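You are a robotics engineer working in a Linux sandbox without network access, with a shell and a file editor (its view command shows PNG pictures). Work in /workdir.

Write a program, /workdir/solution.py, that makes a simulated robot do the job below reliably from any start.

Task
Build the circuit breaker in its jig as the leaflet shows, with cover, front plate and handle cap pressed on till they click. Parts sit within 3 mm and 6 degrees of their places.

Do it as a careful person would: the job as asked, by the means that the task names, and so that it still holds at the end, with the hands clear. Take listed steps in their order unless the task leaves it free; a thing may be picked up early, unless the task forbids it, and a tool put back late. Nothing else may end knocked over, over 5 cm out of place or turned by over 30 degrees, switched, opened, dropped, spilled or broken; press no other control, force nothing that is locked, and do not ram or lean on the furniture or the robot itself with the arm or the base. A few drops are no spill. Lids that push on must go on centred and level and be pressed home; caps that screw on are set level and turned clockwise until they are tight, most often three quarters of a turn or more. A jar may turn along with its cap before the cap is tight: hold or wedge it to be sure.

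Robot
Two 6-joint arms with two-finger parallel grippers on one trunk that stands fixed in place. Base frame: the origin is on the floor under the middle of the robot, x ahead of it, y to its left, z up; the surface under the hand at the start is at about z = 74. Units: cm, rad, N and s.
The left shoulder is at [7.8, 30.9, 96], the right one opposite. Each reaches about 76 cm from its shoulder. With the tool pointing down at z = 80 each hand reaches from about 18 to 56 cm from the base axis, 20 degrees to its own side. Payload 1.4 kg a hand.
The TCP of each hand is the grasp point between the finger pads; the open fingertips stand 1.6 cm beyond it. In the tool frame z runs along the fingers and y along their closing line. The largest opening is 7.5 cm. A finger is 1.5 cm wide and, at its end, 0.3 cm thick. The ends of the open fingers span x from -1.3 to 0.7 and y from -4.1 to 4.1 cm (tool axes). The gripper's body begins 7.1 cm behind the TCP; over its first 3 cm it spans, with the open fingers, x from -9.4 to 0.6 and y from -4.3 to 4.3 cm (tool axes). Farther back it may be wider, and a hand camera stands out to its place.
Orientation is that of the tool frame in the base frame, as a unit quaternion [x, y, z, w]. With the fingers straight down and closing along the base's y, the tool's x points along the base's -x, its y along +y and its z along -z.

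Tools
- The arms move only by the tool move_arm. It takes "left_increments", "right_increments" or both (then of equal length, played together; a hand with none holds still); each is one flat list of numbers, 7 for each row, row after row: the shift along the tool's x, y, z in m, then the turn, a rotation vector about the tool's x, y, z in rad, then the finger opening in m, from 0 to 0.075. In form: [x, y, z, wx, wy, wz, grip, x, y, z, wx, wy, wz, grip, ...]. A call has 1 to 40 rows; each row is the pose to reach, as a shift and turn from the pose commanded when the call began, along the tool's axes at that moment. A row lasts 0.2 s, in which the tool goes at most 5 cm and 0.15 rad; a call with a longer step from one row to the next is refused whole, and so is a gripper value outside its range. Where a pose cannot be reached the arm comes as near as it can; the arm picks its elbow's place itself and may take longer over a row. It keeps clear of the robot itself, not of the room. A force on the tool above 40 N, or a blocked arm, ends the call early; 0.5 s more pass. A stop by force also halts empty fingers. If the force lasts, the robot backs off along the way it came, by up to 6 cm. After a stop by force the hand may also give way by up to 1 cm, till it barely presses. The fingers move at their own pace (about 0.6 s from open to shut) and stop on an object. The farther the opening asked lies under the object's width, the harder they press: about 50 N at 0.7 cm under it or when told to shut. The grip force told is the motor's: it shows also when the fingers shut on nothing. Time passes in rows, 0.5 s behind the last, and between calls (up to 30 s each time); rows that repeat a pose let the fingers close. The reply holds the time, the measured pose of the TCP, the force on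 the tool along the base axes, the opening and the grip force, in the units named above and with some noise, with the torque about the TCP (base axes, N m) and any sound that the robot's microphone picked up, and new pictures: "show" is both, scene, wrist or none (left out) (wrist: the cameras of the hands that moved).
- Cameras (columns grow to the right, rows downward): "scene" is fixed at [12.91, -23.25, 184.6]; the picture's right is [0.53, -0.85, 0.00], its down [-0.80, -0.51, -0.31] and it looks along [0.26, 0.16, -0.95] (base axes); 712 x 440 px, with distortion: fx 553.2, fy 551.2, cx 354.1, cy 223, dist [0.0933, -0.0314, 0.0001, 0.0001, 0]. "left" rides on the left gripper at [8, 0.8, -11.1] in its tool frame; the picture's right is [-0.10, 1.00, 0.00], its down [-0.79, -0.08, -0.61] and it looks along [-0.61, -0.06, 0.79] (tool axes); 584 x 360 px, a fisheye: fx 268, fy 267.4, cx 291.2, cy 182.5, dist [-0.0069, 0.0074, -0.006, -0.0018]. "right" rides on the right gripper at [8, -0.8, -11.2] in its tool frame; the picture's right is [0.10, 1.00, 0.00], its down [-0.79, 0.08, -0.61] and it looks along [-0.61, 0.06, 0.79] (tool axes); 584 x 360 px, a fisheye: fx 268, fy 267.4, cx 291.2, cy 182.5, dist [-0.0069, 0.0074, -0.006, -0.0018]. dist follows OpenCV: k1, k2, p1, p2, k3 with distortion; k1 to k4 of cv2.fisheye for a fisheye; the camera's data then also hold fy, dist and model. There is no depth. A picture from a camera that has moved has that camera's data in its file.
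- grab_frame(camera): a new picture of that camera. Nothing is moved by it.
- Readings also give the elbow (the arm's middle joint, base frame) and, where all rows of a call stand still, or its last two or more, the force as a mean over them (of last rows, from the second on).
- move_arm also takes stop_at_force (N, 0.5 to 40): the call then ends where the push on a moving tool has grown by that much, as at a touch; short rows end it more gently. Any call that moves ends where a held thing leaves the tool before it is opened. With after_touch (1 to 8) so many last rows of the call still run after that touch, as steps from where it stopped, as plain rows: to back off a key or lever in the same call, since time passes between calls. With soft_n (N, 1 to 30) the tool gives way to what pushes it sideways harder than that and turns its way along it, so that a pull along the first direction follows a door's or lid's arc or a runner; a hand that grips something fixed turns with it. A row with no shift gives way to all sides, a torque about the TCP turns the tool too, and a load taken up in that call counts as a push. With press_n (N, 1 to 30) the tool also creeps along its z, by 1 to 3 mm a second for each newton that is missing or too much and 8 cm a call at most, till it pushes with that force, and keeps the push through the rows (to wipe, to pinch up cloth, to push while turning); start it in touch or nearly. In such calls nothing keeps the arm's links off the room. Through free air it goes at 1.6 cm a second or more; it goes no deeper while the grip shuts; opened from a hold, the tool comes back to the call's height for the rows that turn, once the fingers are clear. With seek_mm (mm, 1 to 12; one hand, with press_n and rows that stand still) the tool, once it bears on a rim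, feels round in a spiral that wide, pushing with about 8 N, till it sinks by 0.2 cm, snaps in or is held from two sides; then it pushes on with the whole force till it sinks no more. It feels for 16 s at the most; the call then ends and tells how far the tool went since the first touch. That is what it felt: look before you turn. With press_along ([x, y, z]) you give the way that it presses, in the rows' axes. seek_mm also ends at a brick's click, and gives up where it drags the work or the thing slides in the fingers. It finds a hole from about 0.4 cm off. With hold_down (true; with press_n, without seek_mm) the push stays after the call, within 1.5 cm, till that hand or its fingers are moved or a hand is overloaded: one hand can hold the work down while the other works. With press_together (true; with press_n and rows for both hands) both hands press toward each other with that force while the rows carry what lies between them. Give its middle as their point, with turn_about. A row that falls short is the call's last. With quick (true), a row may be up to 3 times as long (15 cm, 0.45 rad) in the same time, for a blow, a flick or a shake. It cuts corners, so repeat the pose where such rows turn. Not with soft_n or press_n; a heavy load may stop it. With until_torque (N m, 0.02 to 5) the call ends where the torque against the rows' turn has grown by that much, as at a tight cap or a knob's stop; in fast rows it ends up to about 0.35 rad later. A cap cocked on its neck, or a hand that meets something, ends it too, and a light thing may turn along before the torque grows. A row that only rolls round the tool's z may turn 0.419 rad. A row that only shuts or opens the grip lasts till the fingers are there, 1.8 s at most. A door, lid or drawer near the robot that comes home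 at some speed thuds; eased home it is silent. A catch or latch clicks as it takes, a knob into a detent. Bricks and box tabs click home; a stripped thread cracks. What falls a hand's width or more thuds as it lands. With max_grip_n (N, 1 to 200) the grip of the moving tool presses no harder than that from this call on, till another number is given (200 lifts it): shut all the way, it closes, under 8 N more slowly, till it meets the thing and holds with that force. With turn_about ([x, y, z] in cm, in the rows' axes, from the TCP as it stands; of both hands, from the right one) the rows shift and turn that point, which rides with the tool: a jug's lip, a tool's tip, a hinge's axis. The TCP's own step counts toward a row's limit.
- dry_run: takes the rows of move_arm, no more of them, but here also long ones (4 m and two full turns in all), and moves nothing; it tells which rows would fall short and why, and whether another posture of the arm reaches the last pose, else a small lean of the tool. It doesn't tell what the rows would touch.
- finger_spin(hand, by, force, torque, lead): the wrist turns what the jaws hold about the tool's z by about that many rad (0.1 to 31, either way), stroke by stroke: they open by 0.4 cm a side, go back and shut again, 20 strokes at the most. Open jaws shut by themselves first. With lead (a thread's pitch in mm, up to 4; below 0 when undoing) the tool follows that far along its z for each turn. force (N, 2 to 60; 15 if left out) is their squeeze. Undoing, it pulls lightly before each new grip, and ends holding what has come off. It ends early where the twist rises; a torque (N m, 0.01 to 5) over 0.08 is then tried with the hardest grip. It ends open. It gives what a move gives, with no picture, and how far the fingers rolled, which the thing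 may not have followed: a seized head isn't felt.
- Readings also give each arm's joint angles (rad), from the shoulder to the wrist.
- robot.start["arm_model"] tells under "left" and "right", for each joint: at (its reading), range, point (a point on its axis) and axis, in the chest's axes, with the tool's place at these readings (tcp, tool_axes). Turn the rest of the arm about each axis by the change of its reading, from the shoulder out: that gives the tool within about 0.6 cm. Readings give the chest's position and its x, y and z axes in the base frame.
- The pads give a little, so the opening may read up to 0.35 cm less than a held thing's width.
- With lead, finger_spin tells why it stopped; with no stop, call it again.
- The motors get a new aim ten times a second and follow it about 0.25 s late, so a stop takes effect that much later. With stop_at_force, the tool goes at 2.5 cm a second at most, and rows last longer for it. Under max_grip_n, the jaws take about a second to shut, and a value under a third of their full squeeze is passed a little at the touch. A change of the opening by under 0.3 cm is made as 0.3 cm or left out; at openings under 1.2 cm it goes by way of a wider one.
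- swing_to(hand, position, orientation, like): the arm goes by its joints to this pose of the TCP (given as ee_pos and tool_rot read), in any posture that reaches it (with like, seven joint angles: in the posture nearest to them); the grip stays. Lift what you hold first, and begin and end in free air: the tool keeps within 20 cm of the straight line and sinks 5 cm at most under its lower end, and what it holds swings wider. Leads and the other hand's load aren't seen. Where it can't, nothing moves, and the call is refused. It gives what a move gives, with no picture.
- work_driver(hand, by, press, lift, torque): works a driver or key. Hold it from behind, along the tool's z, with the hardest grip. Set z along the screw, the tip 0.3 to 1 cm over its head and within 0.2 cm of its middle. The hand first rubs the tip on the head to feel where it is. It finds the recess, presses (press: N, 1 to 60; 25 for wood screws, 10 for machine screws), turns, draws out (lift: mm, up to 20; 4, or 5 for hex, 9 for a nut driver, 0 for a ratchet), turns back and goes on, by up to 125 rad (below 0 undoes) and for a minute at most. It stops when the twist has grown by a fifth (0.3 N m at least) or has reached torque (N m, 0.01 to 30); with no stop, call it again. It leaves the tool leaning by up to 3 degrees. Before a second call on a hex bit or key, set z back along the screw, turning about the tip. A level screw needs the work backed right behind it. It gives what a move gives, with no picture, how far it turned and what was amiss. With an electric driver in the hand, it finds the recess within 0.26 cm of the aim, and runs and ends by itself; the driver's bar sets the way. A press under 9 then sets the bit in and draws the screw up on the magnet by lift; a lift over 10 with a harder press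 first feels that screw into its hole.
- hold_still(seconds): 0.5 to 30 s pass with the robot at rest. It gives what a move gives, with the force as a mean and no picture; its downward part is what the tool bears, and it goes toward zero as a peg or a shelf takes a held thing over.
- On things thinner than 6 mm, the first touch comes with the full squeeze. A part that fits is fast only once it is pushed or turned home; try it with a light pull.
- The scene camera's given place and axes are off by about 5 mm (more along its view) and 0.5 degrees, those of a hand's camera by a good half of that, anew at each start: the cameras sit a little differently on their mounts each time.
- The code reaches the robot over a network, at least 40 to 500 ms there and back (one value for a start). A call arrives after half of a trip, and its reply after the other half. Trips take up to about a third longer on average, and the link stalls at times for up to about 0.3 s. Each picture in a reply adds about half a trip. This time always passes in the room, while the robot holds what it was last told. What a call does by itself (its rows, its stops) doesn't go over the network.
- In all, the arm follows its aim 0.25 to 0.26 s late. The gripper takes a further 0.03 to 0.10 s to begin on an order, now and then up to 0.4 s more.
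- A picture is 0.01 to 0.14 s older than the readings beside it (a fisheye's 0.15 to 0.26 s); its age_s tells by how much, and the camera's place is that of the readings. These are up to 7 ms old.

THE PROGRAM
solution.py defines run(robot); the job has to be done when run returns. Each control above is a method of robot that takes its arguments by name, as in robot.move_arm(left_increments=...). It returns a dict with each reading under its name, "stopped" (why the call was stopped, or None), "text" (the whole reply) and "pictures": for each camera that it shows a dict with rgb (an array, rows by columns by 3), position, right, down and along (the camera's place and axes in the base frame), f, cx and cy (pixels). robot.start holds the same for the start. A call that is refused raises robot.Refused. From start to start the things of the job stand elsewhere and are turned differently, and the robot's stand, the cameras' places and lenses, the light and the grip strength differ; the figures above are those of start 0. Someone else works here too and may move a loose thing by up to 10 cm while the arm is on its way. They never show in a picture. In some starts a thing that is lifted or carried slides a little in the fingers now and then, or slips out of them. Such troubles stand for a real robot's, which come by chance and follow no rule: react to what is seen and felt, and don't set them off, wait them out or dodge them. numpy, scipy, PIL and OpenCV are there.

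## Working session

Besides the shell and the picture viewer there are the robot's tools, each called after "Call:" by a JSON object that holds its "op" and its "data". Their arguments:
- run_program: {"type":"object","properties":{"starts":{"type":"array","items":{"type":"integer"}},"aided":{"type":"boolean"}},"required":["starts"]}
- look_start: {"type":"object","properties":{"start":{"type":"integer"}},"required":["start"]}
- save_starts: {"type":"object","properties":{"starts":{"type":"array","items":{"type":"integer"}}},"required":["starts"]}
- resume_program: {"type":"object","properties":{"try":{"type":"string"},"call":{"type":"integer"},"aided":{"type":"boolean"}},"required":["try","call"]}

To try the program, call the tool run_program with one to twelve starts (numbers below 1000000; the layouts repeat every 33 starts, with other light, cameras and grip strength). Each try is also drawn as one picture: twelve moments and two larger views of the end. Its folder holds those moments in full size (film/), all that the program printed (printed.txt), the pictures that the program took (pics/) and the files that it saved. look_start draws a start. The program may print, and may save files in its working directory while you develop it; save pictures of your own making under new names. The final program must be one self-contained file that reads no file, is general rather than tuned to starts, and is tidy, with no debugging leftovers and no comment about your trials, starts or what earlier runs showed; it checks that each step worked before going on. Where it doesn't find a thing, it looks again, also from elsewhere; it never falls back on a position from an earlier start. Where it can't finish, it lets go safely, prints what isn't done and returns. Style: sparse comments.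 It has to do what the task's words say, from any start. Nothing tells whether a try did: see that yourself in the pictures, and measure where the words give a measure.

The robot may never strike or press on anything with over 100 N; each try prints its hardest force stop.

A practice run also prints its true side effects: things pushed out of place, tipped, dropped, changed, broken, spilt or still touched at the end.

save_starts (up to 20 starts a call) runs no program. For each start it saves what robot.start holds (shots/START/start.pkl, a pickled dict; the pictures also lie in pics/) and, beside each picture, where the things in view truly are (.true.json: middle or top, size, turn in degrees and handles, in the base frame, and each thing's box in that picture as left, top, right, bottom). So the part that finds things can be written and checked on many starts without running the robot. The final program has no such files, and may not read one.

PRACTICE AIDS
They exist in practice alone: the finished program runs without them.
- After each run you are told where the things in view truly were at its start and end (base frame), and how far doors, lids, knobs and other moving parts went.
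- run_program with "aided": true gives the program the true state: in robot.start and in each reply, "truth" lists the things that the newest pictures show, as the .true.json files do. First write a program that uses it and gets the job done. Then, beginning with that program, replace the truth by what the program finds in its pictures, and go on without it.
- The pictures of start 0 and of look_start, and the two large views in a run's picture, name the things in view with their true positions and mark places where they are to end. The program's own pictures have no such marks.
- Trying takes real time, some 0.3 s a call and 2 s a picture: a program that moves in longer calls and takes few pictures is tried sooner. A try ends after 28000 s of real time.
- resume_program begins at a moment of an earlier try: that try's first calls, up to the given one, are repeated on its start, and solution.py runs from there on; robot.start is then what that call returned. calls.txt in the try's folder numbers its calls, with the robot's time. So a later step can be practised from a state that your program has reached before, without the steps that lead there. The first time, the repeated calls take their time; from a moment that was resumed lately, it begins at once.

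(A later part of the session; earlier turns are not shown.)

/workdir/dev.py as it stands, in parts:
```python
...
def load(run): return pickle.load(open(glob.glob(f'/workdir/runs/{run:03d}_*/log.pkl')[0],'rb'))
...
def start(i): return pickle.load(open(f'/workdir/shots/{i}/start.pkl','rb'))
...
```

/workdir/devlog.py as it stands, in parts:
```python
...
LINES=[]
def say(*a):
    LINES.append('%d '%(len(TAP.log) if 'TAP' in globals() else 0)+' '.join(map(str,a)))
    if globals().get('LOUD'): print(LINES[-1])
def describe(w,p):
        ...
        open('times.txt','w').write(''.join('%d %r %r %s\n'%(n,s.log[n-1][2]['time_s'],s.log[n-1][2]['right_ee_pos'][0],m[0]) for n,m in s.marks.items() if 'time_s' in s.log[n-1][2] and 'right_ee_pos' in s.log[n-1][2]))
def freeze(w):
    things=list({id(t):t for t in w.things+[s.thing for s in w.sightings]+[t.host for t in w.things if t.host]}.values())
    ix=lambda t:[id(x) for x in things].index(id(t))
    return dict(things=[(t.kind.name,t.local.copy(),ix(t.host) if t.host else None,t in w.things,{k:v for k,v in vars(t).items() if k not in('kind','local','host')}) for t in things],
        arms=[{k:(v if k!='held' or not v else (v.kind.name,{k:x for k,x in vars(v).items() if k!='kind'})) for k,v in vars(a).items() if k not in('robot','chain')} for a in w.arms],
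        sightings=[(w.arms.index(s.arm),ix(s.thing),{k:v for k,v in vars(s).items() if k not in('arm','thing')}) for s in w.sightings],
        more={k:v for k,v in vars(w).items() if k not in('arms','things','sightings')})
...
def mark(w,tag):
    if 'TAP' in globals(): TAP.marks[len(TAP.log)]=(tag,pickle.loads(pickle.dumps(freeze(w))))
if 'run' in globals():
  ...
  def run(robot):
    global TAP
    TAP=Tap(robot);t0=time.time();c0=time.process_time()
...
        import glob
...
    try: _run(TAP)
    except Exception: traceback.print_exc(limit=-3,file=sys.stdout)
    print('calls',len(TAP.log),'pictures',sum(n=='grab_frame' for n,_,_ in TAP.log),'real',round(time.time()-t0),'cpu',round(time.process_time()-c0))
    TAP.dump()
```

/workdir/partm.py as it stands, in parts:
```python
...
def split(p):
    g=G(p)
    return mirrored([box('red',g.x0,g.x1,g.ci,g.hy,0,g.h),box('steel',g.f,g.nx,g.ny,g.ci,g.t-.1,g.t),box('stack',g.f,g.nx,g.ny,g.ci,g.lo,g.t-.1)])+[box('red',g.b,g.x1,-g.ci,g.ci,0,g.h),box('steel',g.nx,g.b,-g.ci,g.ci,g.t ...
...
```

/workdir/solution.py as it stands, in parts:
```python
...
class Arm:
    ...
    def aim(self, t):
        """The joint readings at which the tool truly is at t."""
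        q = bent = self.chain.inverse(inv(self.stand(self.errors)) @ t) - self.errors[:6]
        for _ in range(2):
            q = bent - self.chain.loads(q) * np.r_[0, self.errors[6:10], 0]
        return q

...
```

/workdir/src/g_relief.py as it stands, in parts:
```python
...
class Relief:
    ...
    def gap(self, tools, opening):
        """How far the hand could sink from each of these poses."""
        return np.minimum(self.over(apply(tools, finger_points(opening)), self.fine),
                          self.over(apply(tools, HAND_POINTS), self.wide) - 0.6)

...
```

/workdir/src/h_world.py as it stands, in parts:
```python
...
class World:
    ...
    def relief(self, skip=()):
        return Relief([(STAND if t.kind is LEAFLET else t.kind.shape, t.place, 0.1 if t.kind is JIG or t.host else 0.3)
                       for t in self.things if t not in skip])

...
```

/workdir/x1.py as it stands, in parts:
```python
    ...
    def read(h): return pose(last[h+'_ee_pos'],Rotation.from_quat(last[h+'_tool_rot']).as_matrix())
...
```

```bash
        fit = self.fit(world, view, spread)
        if fit.score < 0.8 * self.score:
            poses = [view.tool @ turn(EY, a) @ self.local for a in (0, -10, 10, -20, 20, -35, 35)]
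            others = [self.fit(world, view, (1, 0.03, 1, 0.003, 0.5, 0.006), guess)
                      for _, guess in search(view, shape, poses, 1.5, world.scene(view, [self]))[:3]]
            fit = max([fit] + [other for other in others if other.score > fit.score + 0.1], key=lambda f: f.score)
        sight, seen = line_of_sight(view, fit) @ view.tool[:3, :3], shifted(inv(view.tool) @ fit.place, self.bias)
        shifts = apply(seen, shape.marks) - apply(self.local, shape.marks)
        moved = (np.cross(shifts, sight) ** 2).sum(1).mean()
        trust, step = moved / (moved + 0.2 ** 2), apply(seen, fit.focus) - apply(self.local, fit.focus)
        off = untwist(seen @ inv(self.local))
        say('   hand %.2f' % fit.score, off[:3], np.degrees(off[3:]), 'moved %.2f' % np.sqrt(moved))
        if fit.score > 0.3:
            seen = shifted(seen, -(1 - trust) * sight * (step @ sight))
            self.local = self.local @ twist(untwist(inv(self.local) @ seen) * (0.5 + 0.5 * trust))
        return view.tool[:3, :3] @ sight


def find_seat(world, view, kind, goal):
    """Where the picture puts a place in the jig."""
    jig, reaches = world.jig, (6, 4, 3, 2, 2, 2)
    fit = Fit(view, [(JIG.shape, jig.place)] + world.scene(view, [jig]), 0, (0.3, 0.3, 0.2, 0.004, 0.004, 0.008), reaches,
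              pose((jig.place @ goal)[:3, 3]))
    place = fit.place if fit.score > 0.4 else jig.place
    off = untwist(inv(goal) @ inv(jig.place) @ fit.place @ goal)
    say('   jig %.2f %d' % (fit.score, fit.seen), off[:3], np.degrees(off[3:]))
    for host in world.all(kind.host):
        shapes = [(host.kind.shape, place @ host.local)] + world.scene(view, [host])
        fit = Fit(view, shapes, 0, (0.06, 0.06, 0.002, 0.0002, 0.0002, 0.01), reaches[2:])
        off = untwist(inv(place @ host.kind.seats[0]) @ fit.place)
        say('   host %.2f %d' % (fit.score, fit.seen), off[:3], np.degrees(off[3:]))
        place = (fit.place if fit.score > 0.4 else place @ host.local) @ inv(host.kind.seats[0])
    return place @ goal


def sits(world, view, thing):
    """Whether a part that was let go sits in its place."""
    seat, shape = find_seat(world, view, thing.kind, thing.local), thing.kind.shape
    fit = Fit(view, [(shape, seat)] + world.scene(view, [thing]), 0, (0.3, 0.3, 0.3, 0.05, 0.05, 0.05), (8, 6, 4, 3, 2, 2))
    place = shifted(fit.place, levelled(view, fit, seat))
    off = untwist(inv(seat) @ place)
    say('   sits %.2f' % fit.score, off[:3], np.degrees(off[3:]), 'by size %.2f' % (fit.place - place)[2, 3])
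    good = fit.score > 0.45 and norm(apply(place, fit.focus) - apply(seat, fit.focus)) < 0.3 and norm(off[3:]) < 0.09
    if good:
        thing.local = thing.local @ twist(np.clip(off, -0.12, 0.12) * (1, 1, 0, 0, 0, 1))
    return good
E
cat > src/l_work.py <<'E'


# ---------------------------------------------------------------- taking and putting down

def stand_off(world, plan):
    arm, tool, relief = plan.arm, plan.thing.place @ plan.grasp, world.relief()
    arm.grip = plan.opening
    top = shifted(tool, EZ * (relief.headroom(arm, tool) + 0.7))
    for back in (3, 1.5, 0):
        way = np.array([shifted(top, -tool[:3, 2] * s) for s in np.linspace(0, back, 4)])
        if arm.room(way).min() > 0 and relief.air(arm, way).min() > 0.5:
            break
    return way[-1]


def fetch(world, plan, wary):
    arm, thing = plan.arm, plan.thing
    near = stand_off(world, plan)
    world.travel(arm, shifted(near, EZ * 2), plan.opening)
    arm.rehearse(near)
    view = arm.picture()
    confirm(world, view, thing)
    if wary and intruder(world, view, thing.middle, 7):
        raise Trouble('something stands next to the %s' % thing.kind.name, thing.middle)
    tool = thing.place @ plan.grasp
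    arm.stroke(tool, world.relief().headroom(arm, tool))
    off = untwist(inv(tool) @ arm.tool)
    say('   at', off[:3], np.degrees(off[3:]), arm.force)
    if arm.tool[2, 3] > tool[2, 3] + 0.6:
        raise Trouble('the fingers do not get down round the %s' % thing.kind.name, thing.middle)
    arm.set_grip(0)
    say('   grip %.2f of %.2f' % (arm.opening, plan.width))
    if not max(plan.width - 0.4, plan.width / 3) < arm.opening < plan.span + 0.3:
        arm.set_grip(plan.opening)
        raise Trouble('the fingers missed the %s' % thing.kind.name, thing.middle)
    world.things.remove(thing)
    arm.held = Held(world, arm, thing, inv(plan.grasp @ twist(untwist(inv(tool) @ arm.tool) * (1, 0, 1, 0, 1, 0))))


def let_go(world, arm, place, host=None):
    """Opens the fingers as wide as there is room for and takes the hand up."""
    held, relief = arm.held, world.relief()
    arm.relax()
    spreads = [s for s in (0.9, 1.2, 1.5, 2) if relief.gap(arm.tool, held.width + s + 0.4) > 0]
    world.things.append(Thing(held.kind, place, host, True))
    arm.held = None
    arm.set_grip(held.width + max(spreads, default=0.6))
    arm.slide(shifted(arm.tool, EZ * (world.relief().headroom(arm, arm.tool) + 1)), 1.2)
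    return world.things[-1]


def put_down(world, arm, goal, wary):
    held, kind = arm.held, arm.held.kind
    tool = goal @ inv(held.place)
    near = shifted(tool, EZ * (world.relief().headroom(arm, tool) + 2.5))
    world.travel(arm, shifted(near, EZ * 2))
    arm.rehearse(near)
    view = arm.picture()
    held.update(world, view)
    middle = apply(goal, kind.shape.centre)
    if wary and intruder(world, view, middle, kind.shape.radius + 3):
        raise Trouble('the spot for the %s is not free' % kind.name, middle)
    tool = goal @ inv(held.place)
    if arm.room(tool) < -0.1 or world.relief().gap(tool, held.width) < -0.3:
        tool = shifted(near, -EZ * (apply(near @ held.place, kind.shape.points)[:, 2].min() - TABLE))
    arm.stroke(shifted(tool, -EZ * 0.6), near[2, 3] - tool[2, 3] - 1)
    place, rest = arm.tool @ held.place, kind.rests[rest_of(kind, goal)]
    say('   down', (place - goal)[:3, 3], arm.force)
    if arm.tool[2, 3] > tool[2, 3] + 0.7:
        raise Trouble('the spot for the %s is not free' % kind.name, middle)
    level = turn(EZ, heading(place @ inv(rest))) @ rest
    let_go(world, arm, shifted(level, (apply(place, kind.balance) - apply(level, kind.balance)) * (1, 1, 0) + EZ * TABLE))


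def set_aside(world, arm):
    """Puts what the hand holds on a free spot of the table."""
    kind, relief = arm.held.kind, world.relief()
    rest = kind.rests[rest_of(kind, arm.tool @ arm.held.place)]
    goals = np.array([shifted(turn(EZ, a), spot) @ pose(-apply(rest, kind.shape.centre) * (1, 1, 0)) @ rest
                      for spot in free_spots(kind, relief) for a in range(0, 360, 15)])
    tools = goals @ inv(arm.held.place)
    cost = strain(arm, tools, 4) + np.linalg.norm(tools[:, :3, 3] - arm.tool[:3, 3], axis=1) / 30 + DICE.random(len(tools))
    put_down(world, arm, goals[np.argmin(cost + 9 * np.maximum(0.2 - relief.gap(tools, arm.opening + 1.5), 0))], False)


# ---------------------------------------------------------------- fitting a part in

class Doubt:
    """How far a part may truly be from where it is believed to be, narrowed down by where it comes to rest."""

    SPOTS = np.array(list(itertools.product(np.arange(-0.48, 0.5, 0.04), repeat=2)))

    def __init__(self, gates, sight, bottom):
        self.gates, self.bottom, self.weights = gates, bottom, np.ones(3000)
        self.errors = DICE.standard_t(4, (3000, 3)) * 0.05 + DICE.standard_t(3, (3000, 1)) * 0.1 * sight

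    def passing(self, xy, play, blur):
        off = np.abs(xy[..., None, :] + self.errors[:, :2])
        return 0.9 / (1 + np.exp(np.minimum((off - play) / blur, 30))).prod(-1)

    def aim(self):
        return self.SPOTS[np.argmax(self.passing(self.SPOTS, self.gates[:, 1:].min(0), 0.03) @ self.weights)]

    def through(self, rest):
        """Takes in where the part came to rest; gives the chance that it has passed all its guides."""
        z, free, held_up = rest[2] + self.errors[:, 2], 1, 0.003
        for level, *play in self.gates:
            passes = self.passing(rest[:2], play, 0.02)
            held_up, free = held_up + free * (1 - passes) * np.exp(-0.5 * ((z - level) / 0.1) ** 2), free * passes
        down = free * np.exp(-0.5 * ((z - np.clip(z, *self.bottom)) / 0.1) ** 2)
        self.weights, chance = self.weights * (held_up + down), self.weights @ down
        return chance / self.weights.sum()


def insert(world, plan):
    arm, held, kind, relief = plan.arm, plan.arm.held, plan.thing.kind, world.relief()
    seat = world.jig.place @ plan.goal
    clear = max(relief.headroom(arm, seat @ inv(held.place)), kind.gates[0, 0] + 0.6)
    near = shifted(seat @ inv(held.place), EZ * (clear + 0.3))
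    world.travel(arm, shifted(near, EZ * 2))
    arm.rehearse(near)
    doubt, nudge = None, np.zeros(2)
    for attempt in range(24):
        if attempt % 3 == 1 or not doubt:
            view = arm.picture()
            sight, seen = held.update(world, view), find_seat(world, view, kind, plan.goal)
            seat = seat @ twist(untwist(inv(seat) @ seen) / 2) if doubt else seen
            tool = world.jig.place @ plan.goal @ inv(held.place)
            drop = max(0.1 - relief.gap(tool, held.width + 0.5), 0)
            if drop > kind.drop + 0.25 or arm.room(tool) < -0.1:
                raise Trouble('the %s sits badly in the fingers' % kind.name)
            bottom = (-9 if drop else 0, max(drop, 0.3 * kind.clicks))
            doubt = doubt or Doubt(kind.gates, sight @ seat[:3, :3], bottom)
        aim, above = doubt.aim(), None
        for level in (*kind.gates[:, 0], 0):
            z = max(level - 0.9, drop - 0.3) if drop > 0.3 else level - 0.9
            tool = seat @ pose((*(aim + nudge), z)) @ inv(held.place)
            heard = arm.stroke(tool, clear - z) if above is None else arm.lower(tool, above - z)
            off, above = untwist(inv(seat) @ arm.tool @ held.place), z
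            say('   peck', aim, off[:3], np.degrees(off[3:]), '%.2f' % z, arm.force, 'click' in heard)
            if off[2] > z + 0.5 or z <= drop - 0.3 < 9 * (drop > 0.3) and drop > 0.3:
                break
        chance = doubt.through(off[:3])
        say('   through %.2f drop %.2f' % (chance, drop))
        if chance > 0.9 and (not kind.clicks or 'click' in heard + arm.press(apply(seat, kind.shape.centre), 30)):
            break
        nudge += np.clip(aim - off[:2], -0.15, 0.15) / 2
    else:
        raise Trouble('the %s does not go in' % kind.name)
    say('   end', untwist(inv(seat) @ arm.tool @ held.place)[:3])
    thing = let_go(world, arm, plan.goal, world.jig)
    if not sits(world, arm.picture(), thing):
        say('   DOES NOT SIT')


def filled(world, kind, seat):
    return any(t.host is world.jig and norm(t.middle - apply(world.jig.place @ seat, kind.shape.centre)) < 1 for t in world.all(kind))


def install(world, kind, seat):
    """Brings a part of this kind to its seat, by way of other spots on the table where need be."""
    troubles = []
    for _ in range(14):
        mark(world, (kind.name, len(troubles)))
        try:
            for arm in world.arms:
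                if arm.held:
                    set_aside(world, arm)
            things = [t for t in world.all(kind) if t.host is not world.jig]
            if not things:
                look_everywhere(world)
                raise Trouble('no %s is to be seen' % kind.name)
            for thing in things:
                if not thing.sure:
                    examine(world, thing)
            plan = plan_move(world, things, seat)
            say(kind.name, seat[:3, 3], describe(world, plan))
            fetch(world, plan, not troubles)
            if plan.drop is None:
                put_down(world, plan.arm, plan.goal, not troubles)
            else:
                return insert(world, plan)
        except Trouble as trouble:
            say('TROUBLE', trouble)
            troubles.append(trouble)
            if len(troubles) > 4:
                raise
            if trouble.spot is not None:
                look_again(world, trouble.spot)
    raise Trouble('the %s cannot be brought to its place' % kind.name)


def build(world):
    for kind in ORDER:
        for seat in kind.seats:
            if not filled(world, kind, seat):
                install(world, kind, seat)


def run(robot):
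    world = World(robot)
    try:
        take_stock(world)
        build(world)
        print('The circuit breaker is built.')
    except Trouble as trouble:
        print('Not done:', trouble)
    for arm in world.arms:
        world.park(arm)
E
python - <<'E'
s=open('/workdir/devlog.py').read()
s=s.replace("(v.kind.name,v.local))","(v.kind.name,{k:x for k,x in vars(v).items() if k!='kind'}))")
s=s.replace("if a.held: a.held=Thing(K[a.held[0]],a.held[1])","if a.held: n,m=a.held;a.held=Held.__new__(Held);vars(a.held).update(m);a.held.kind=K[n]")
s=s.replace("""    TAP=Tap(robot);t0=time.time();c0=time.process_time()
""","""    TAP=Tap(robot);t0=time.time();c0=time.process_time()
    if robot.start['time_s']>1:
        import glob
        for f in sorted(glob.glob('/workdir/runs/*/log.pkl'))[::-1][:40]:
            times=[l for l in open(f[:-7]+'times.txt')] if os.path.exists(f[:-7]+'times.txt') else []
            hit=[int(l.split()[0]) for l in times if abs(float(l.split()[1])-robot.start['time_s'])<1e-3 and l.split()[2]==str(robot.start['right_ee_pos'][0])]
            if hit: break
        d=pickle.load(open(f,'rb'));n=hit[0];print('resumed',f,n)
        TAP.start=d['start'];TAP.log=d['log'][:n];TAP.marks={k:v for k,v in d['marks'].items() if k<=n}
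        globals()['take_stock']=lambda w:thaw(w,d['marks'][n][1])
""")
s=s.replace("import pickle, time, traceback, sys","import pickle, time, traceback, sys, os")
s=s.replace("""open('say.txt','w').write('\\n'.join(LINES)+'\\n')""","""open('say.txt','w').write('\\n'.join(LINES)+'\\n')
        open('times.txt','w').write(''.join('%d %r %r %s\\n'%(n,s.log[n-1][2]['time_s'],s.log[n-1][2]['right_ee_pos'][0],m[0]) for n,m in s.marks.items() if 'time_s' in s.log[n-1][2] and 'right_ee_pos' in s.log[n-1][2]))""")
open('/workdir/devlog.py','w').write(s)
E
export OMP_NUM_THREADS=1 OPENBLAS_NUM_THREADS=1; cat fake.py; python - <<'E'
import pickle
d=pickle.load(open('/workdir/runs/012_start15/log.pkl','rb'))
print(d['log'][33][0],d['log'][33][2].keys(),d['log'][33][2]['text']);print(d['log'][35][2]['text'])
E
head -5 runs/012_start15/calls.txt
```

```text
from dev import *
SLIDING*=0
class Fake:
    class Refused(Exception): pass
    def __init__(s,n):
        s.start=start(n);s.r={k:v for k,v in s.start.items() if k!='pictures'};s.n=0
        s.T={h:pose(s.r[h+'_ee_pos'],Rotation.from_quat(s.r[h+'_tool_rot']).as_matrix()) for h in('left','right')}
        s.M={h:inv(s.T[h])@View(s.start['pictures'][h]).told for h in s.T}
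    def move_arm(s,**kw):
        for h in s.T:
            if h+'_increments' in kw:
                R=np.reshape(kw[h+'_increments'],(-1,7));assert len(R)<=40;P=np.eye(4)
                for r in R:
                    Q=pose(r[:3]*100,rot(r[3:6]));d=untwist(inv(P)@Q);P=Q;assert norm(d[:3])<5 and norm(d[3:])<.15,d
                s.T[h]=s.T[h]@Q;s.r[h+'_ee_pos']=s.T[h][:3,3];s.r[h+'_tool_rot']=Rotation.from_matrix(s.T[h][:3,:3]).as_quat();s.r[h+'_opening']=r[6]*100
                print(h,len(R),s.T[h][:3,3],round(tilt(s.T[h])))
        s.r['stopped']=None;return s.r
    def grab_frame(s,camera):
        p=dict(s.start['pictures'][camera]);C=s.T[camera]@s.M[camera];p.update(position=C[:3,3],right=C[:3,0],down=C[:3,1],along=C[:3,2]);return dict(pictures={camera:p})
if __name__=='__main__':
  for n in (0,13):
    w=World(Fake(n));w.things.append(Thing(JIG,pose((55,-20,74)) if n else pose((40,-5,74))))
    sight_jig.__code__=(lambda *a:None).__code__
    survey(w)
grab_frame dict_keys(['stopped', 'text', 'taken', 'pictures']) taken
time_s: 109.5
left_ee_pos: [22.45, 57.73, 97.94]
left_tool_rot: [-0.54, 0.841, 0.007, 0.028]
left_wrist_force: [1.0, 1.6, 0.5]
left_moment: [0.02, -0.05, 0.04]
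left_opening: 7.5
left_finger_force: 0.0
left_joint angles: [-1.054, 0.311, 0.0, 1.459, 1.316, 1.557, 0.089]
left_elbow: [10.98, 38.8, 121.1]
right_ee_pos: [40.55, 0.27, 86.06]
right_tool_rot: [-0.558, 0.822, 0.073, 0.083]
right_wrist_force: [-1.6, -1.7, -0.2]
right_moment: [0.0, 0.03, -0.04]
right_opening: 3.6
right_finger_force: 0.0
right_joint angles: [0.717, 0.777, 0.0, 1.204, 0.976, 1.445, -0.464]
right_elbow: [21.51, -16.52, 114.79]
right joints allow a turn about the tool's z of: [2.618, -1.571]
chest position: [0.0, 0.0, 96.0]
chest axes: [[1.0, 0.0, 0.0], [0.0, 1.0, 0.0], [0.0, 0.0, 1.0]]
1 4.7 s move_arm
2 7.4 s move_arm
3 7.6 s grab_frame
4 10.3 s move_arm
5 10.6 s grab_frame
```

```bash
cd /workdir && cat > ed.py <<'E'
def sub(f,a,b,n=1):
    f='/workdir/'+(f if '.' in f else __import__('glob').glob('/workdir/src/%s_*.py'%f)[0][9:])
    s=open(f).read();assert a in s,(f,a);open(f,'w').write(s.replace(a,b) if n==0 else s.replace(a,b,n))
def between(f,a,b,new):
    f='/workdir/'+(f if '.' in f else __import__('glob').glob('/workdir/src/%s_*.py'%f)[0][9:])
    s=open(f).read();i=s.index(a);j=s.index(b,i+1) if b else len(s);open(f,'w').write(s[:i]+new+s[j:])
E
python - <<'E'
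from ed import *
sub('l',"""        aim, above = doubt.aim(), None
""","""        aim, above, floor = doubt.aim(), None, drop - 0.3 if drop > 0.3 else -9
""")
sub('l',"z = max(level - 0.9, drop - 0.3) if drop > 0.3 else level - 0.9","z = max(level - 0.9, floor)")
sub('l',"if off[2] > z + 0.5 or z <= drop - 0.3 < 9 * (drop > 0.3) and drop > 0.3:","if off[2] > z + 0.5 or z == floor:")
sub('l',"""    spreads = [s for s in (0.9, 1.2, 1.5, 2) if relief.gap(arm.tool, held.width + s + 0.4) > 0]
""","""    least = min(relief.gap(arm.tool, held.width), 0) - 0.05
    spreads = list(itertools.takewhile(lambda s: relief.gap(arm.tool, held.width + s + 0.4) > least, np.arange(0.3, 2, 0.2)))
""")
sub('l',"max(spreads, default=0.6)","max(spreads + [0.6])")
between('devlog.py',"    if robot.start['time_s']>1:","        TAP.start=d","""    if robot.start.get('time_s',9)>1:
        f,n=open('/workdir/resume.txt').read().split();n=int(n)
        d=pickle.load(open('/workdir/runs/%s/log.pkl'%f,'rb'));print('resumed',f,n)
""")
between('devlog.py',"        open('times.txt'","def freeze","")
sub('devlog.py',"    if 'TAP' in globals(): TAP.marks","    say('MARK',*tag)\n    if 'TAP' in globals(): TAP.marks")
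sub('devlog.py',"    try: _run(TAP)","    try: _run(TAP)")
sub('devlog.py',"    LINES.append('%d '%(len(TAP.log) if 'TAP' in globals() else 0)+' '.join(map(str,a)))","    LINES.append('%d '%(len(TAP.log) if 'TAP' in globals() else 0)+' '.join(map(str,a)))\n    if a[0] in('TROUBLE','   DOES NOT SIT') and not globals().get('LOUD'): print(LINES[-1])")
E
export OMP_NUM_THREADS=1 OPENBLAS_NUM_THREADS=1; python t6.py 15 26 5 7
```

```text
26 [ 39. -10.] 31 s fixe Rx10/10=0.9 Rx0/0=1.4 Rx10/10=1.3 | spli Ry0/0=0.6 Lx20/20d0.2=2.6 Rx20/20d0.1=2.7 | trip Ry0/0=0.6 Rx0/0=2.2 Rx0/0=2.3 | cont Rx0/0=1.1 | togg Ly20/20=1.5 | cove Rx0/0=0.9 | alar Rx10/10d0.4=1.9 | shun Rx0/0d0.1=1.5 | fron Rx0/0=1.3 | hand Ly45/31>ha=3.4 Rx0/0=0.6 | phas Ly30/30=2.3 Ry35/35=2.9 Ly0/0=0.6 Ly0/0=0.6
15 [ 39. -15.] 39 s fixe Rx0/0d0.1=1.0 Ly0/0>fi=2.5 Rx10/10=0.9 Lx0/0>fi=2.4 Rx0/0=0.7 | spli Ry0/0=0.7 Rx10/10d0.0=2.3 Ly35/35>sp=4.4 Rx0/0d0.3=2.1 | trip Ry0/0=0.6 Rx0/0=2.1 Rx0/0=2.4 | cont Rx10/10=1.3 | togg Ly10/10=1.3 | cove Rx0/0=0.8 | alar Ry10/10>al=2.8 Rx0/0d0.1=1.3 | shun Rx0/0d0.1=1.4 | fron Rx0/0=1.0 | hand Lx0/0>ha=2.1 Rx0/0=0.6 | phas Ry20/20=1.9 Ry30/30=2.1 Ly0/0=0.7 Ly0/0=0.7
5 [ 39. -21.] 27 s fixe Rx10/10=1.3 Rx20/20=2.1 Ly20/20>fi=2.8 Rx0/0d0.1=0.9 | spli Ry0/0=0.8 Ry20/20d1.1=3.2 Ly0/0>sp=3.7 Rx0/0d0.3=2.1 | trip Ry0/0=0.6 Rx0/0=2.3 Ry20/20d1.3=3.1 | cont Rx0/0=1.1 | togg Ry20/20=1.4 | cove Rx0/0=0.8 | alar Rx0/0d0.1=1.4 | shun Rx0/0d0.1=1.3 | fron Rx0/0=1.0 | hand Ry0/0>ha=4.9 Ry40/36>ha=3.3 Rx0/0=0.6 | phas Ry20/20=1.1 Ry20/20=1.2 Ly20/20=1.5 Ly0/0>ph=2.0 Ry0/0=0.5
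7 [ 45. -11.] 28 s fixe Lx0/0>fi=2.5 Rx10/10=1.0 Ly20/20>fi=3.3 Rx20/20=1.4 Lx30/30>fi=3.2 Rx10/10=0.9 | spli Ry10/10d0.0=1.3 Rx20/20d0.2=2.6 Ly45/45>sp=5.1 Rx10/10d0.0=2.2 | trip Ry0/0=0.7 Rx0/0=2.2 Rx10/10=2.6 | cont Rx0/0=1.1 | togg Ry35/35=3.0 | cove Ry0/0=0.9 | alar Ry30/30>al=3.4 Rx0/0d0.1=1.4 | shun Rx0/0d0.1=1.6 | fron Rx0/0=1.0 | hand Rx20/20=1.4 | phas Ly0/0>ph=2.7 Ry20/20=1.2 Ly0/0>ph=2.6 Ry20/20=1.1 Ly10/10=0.7 Ly20/20=1.2
```

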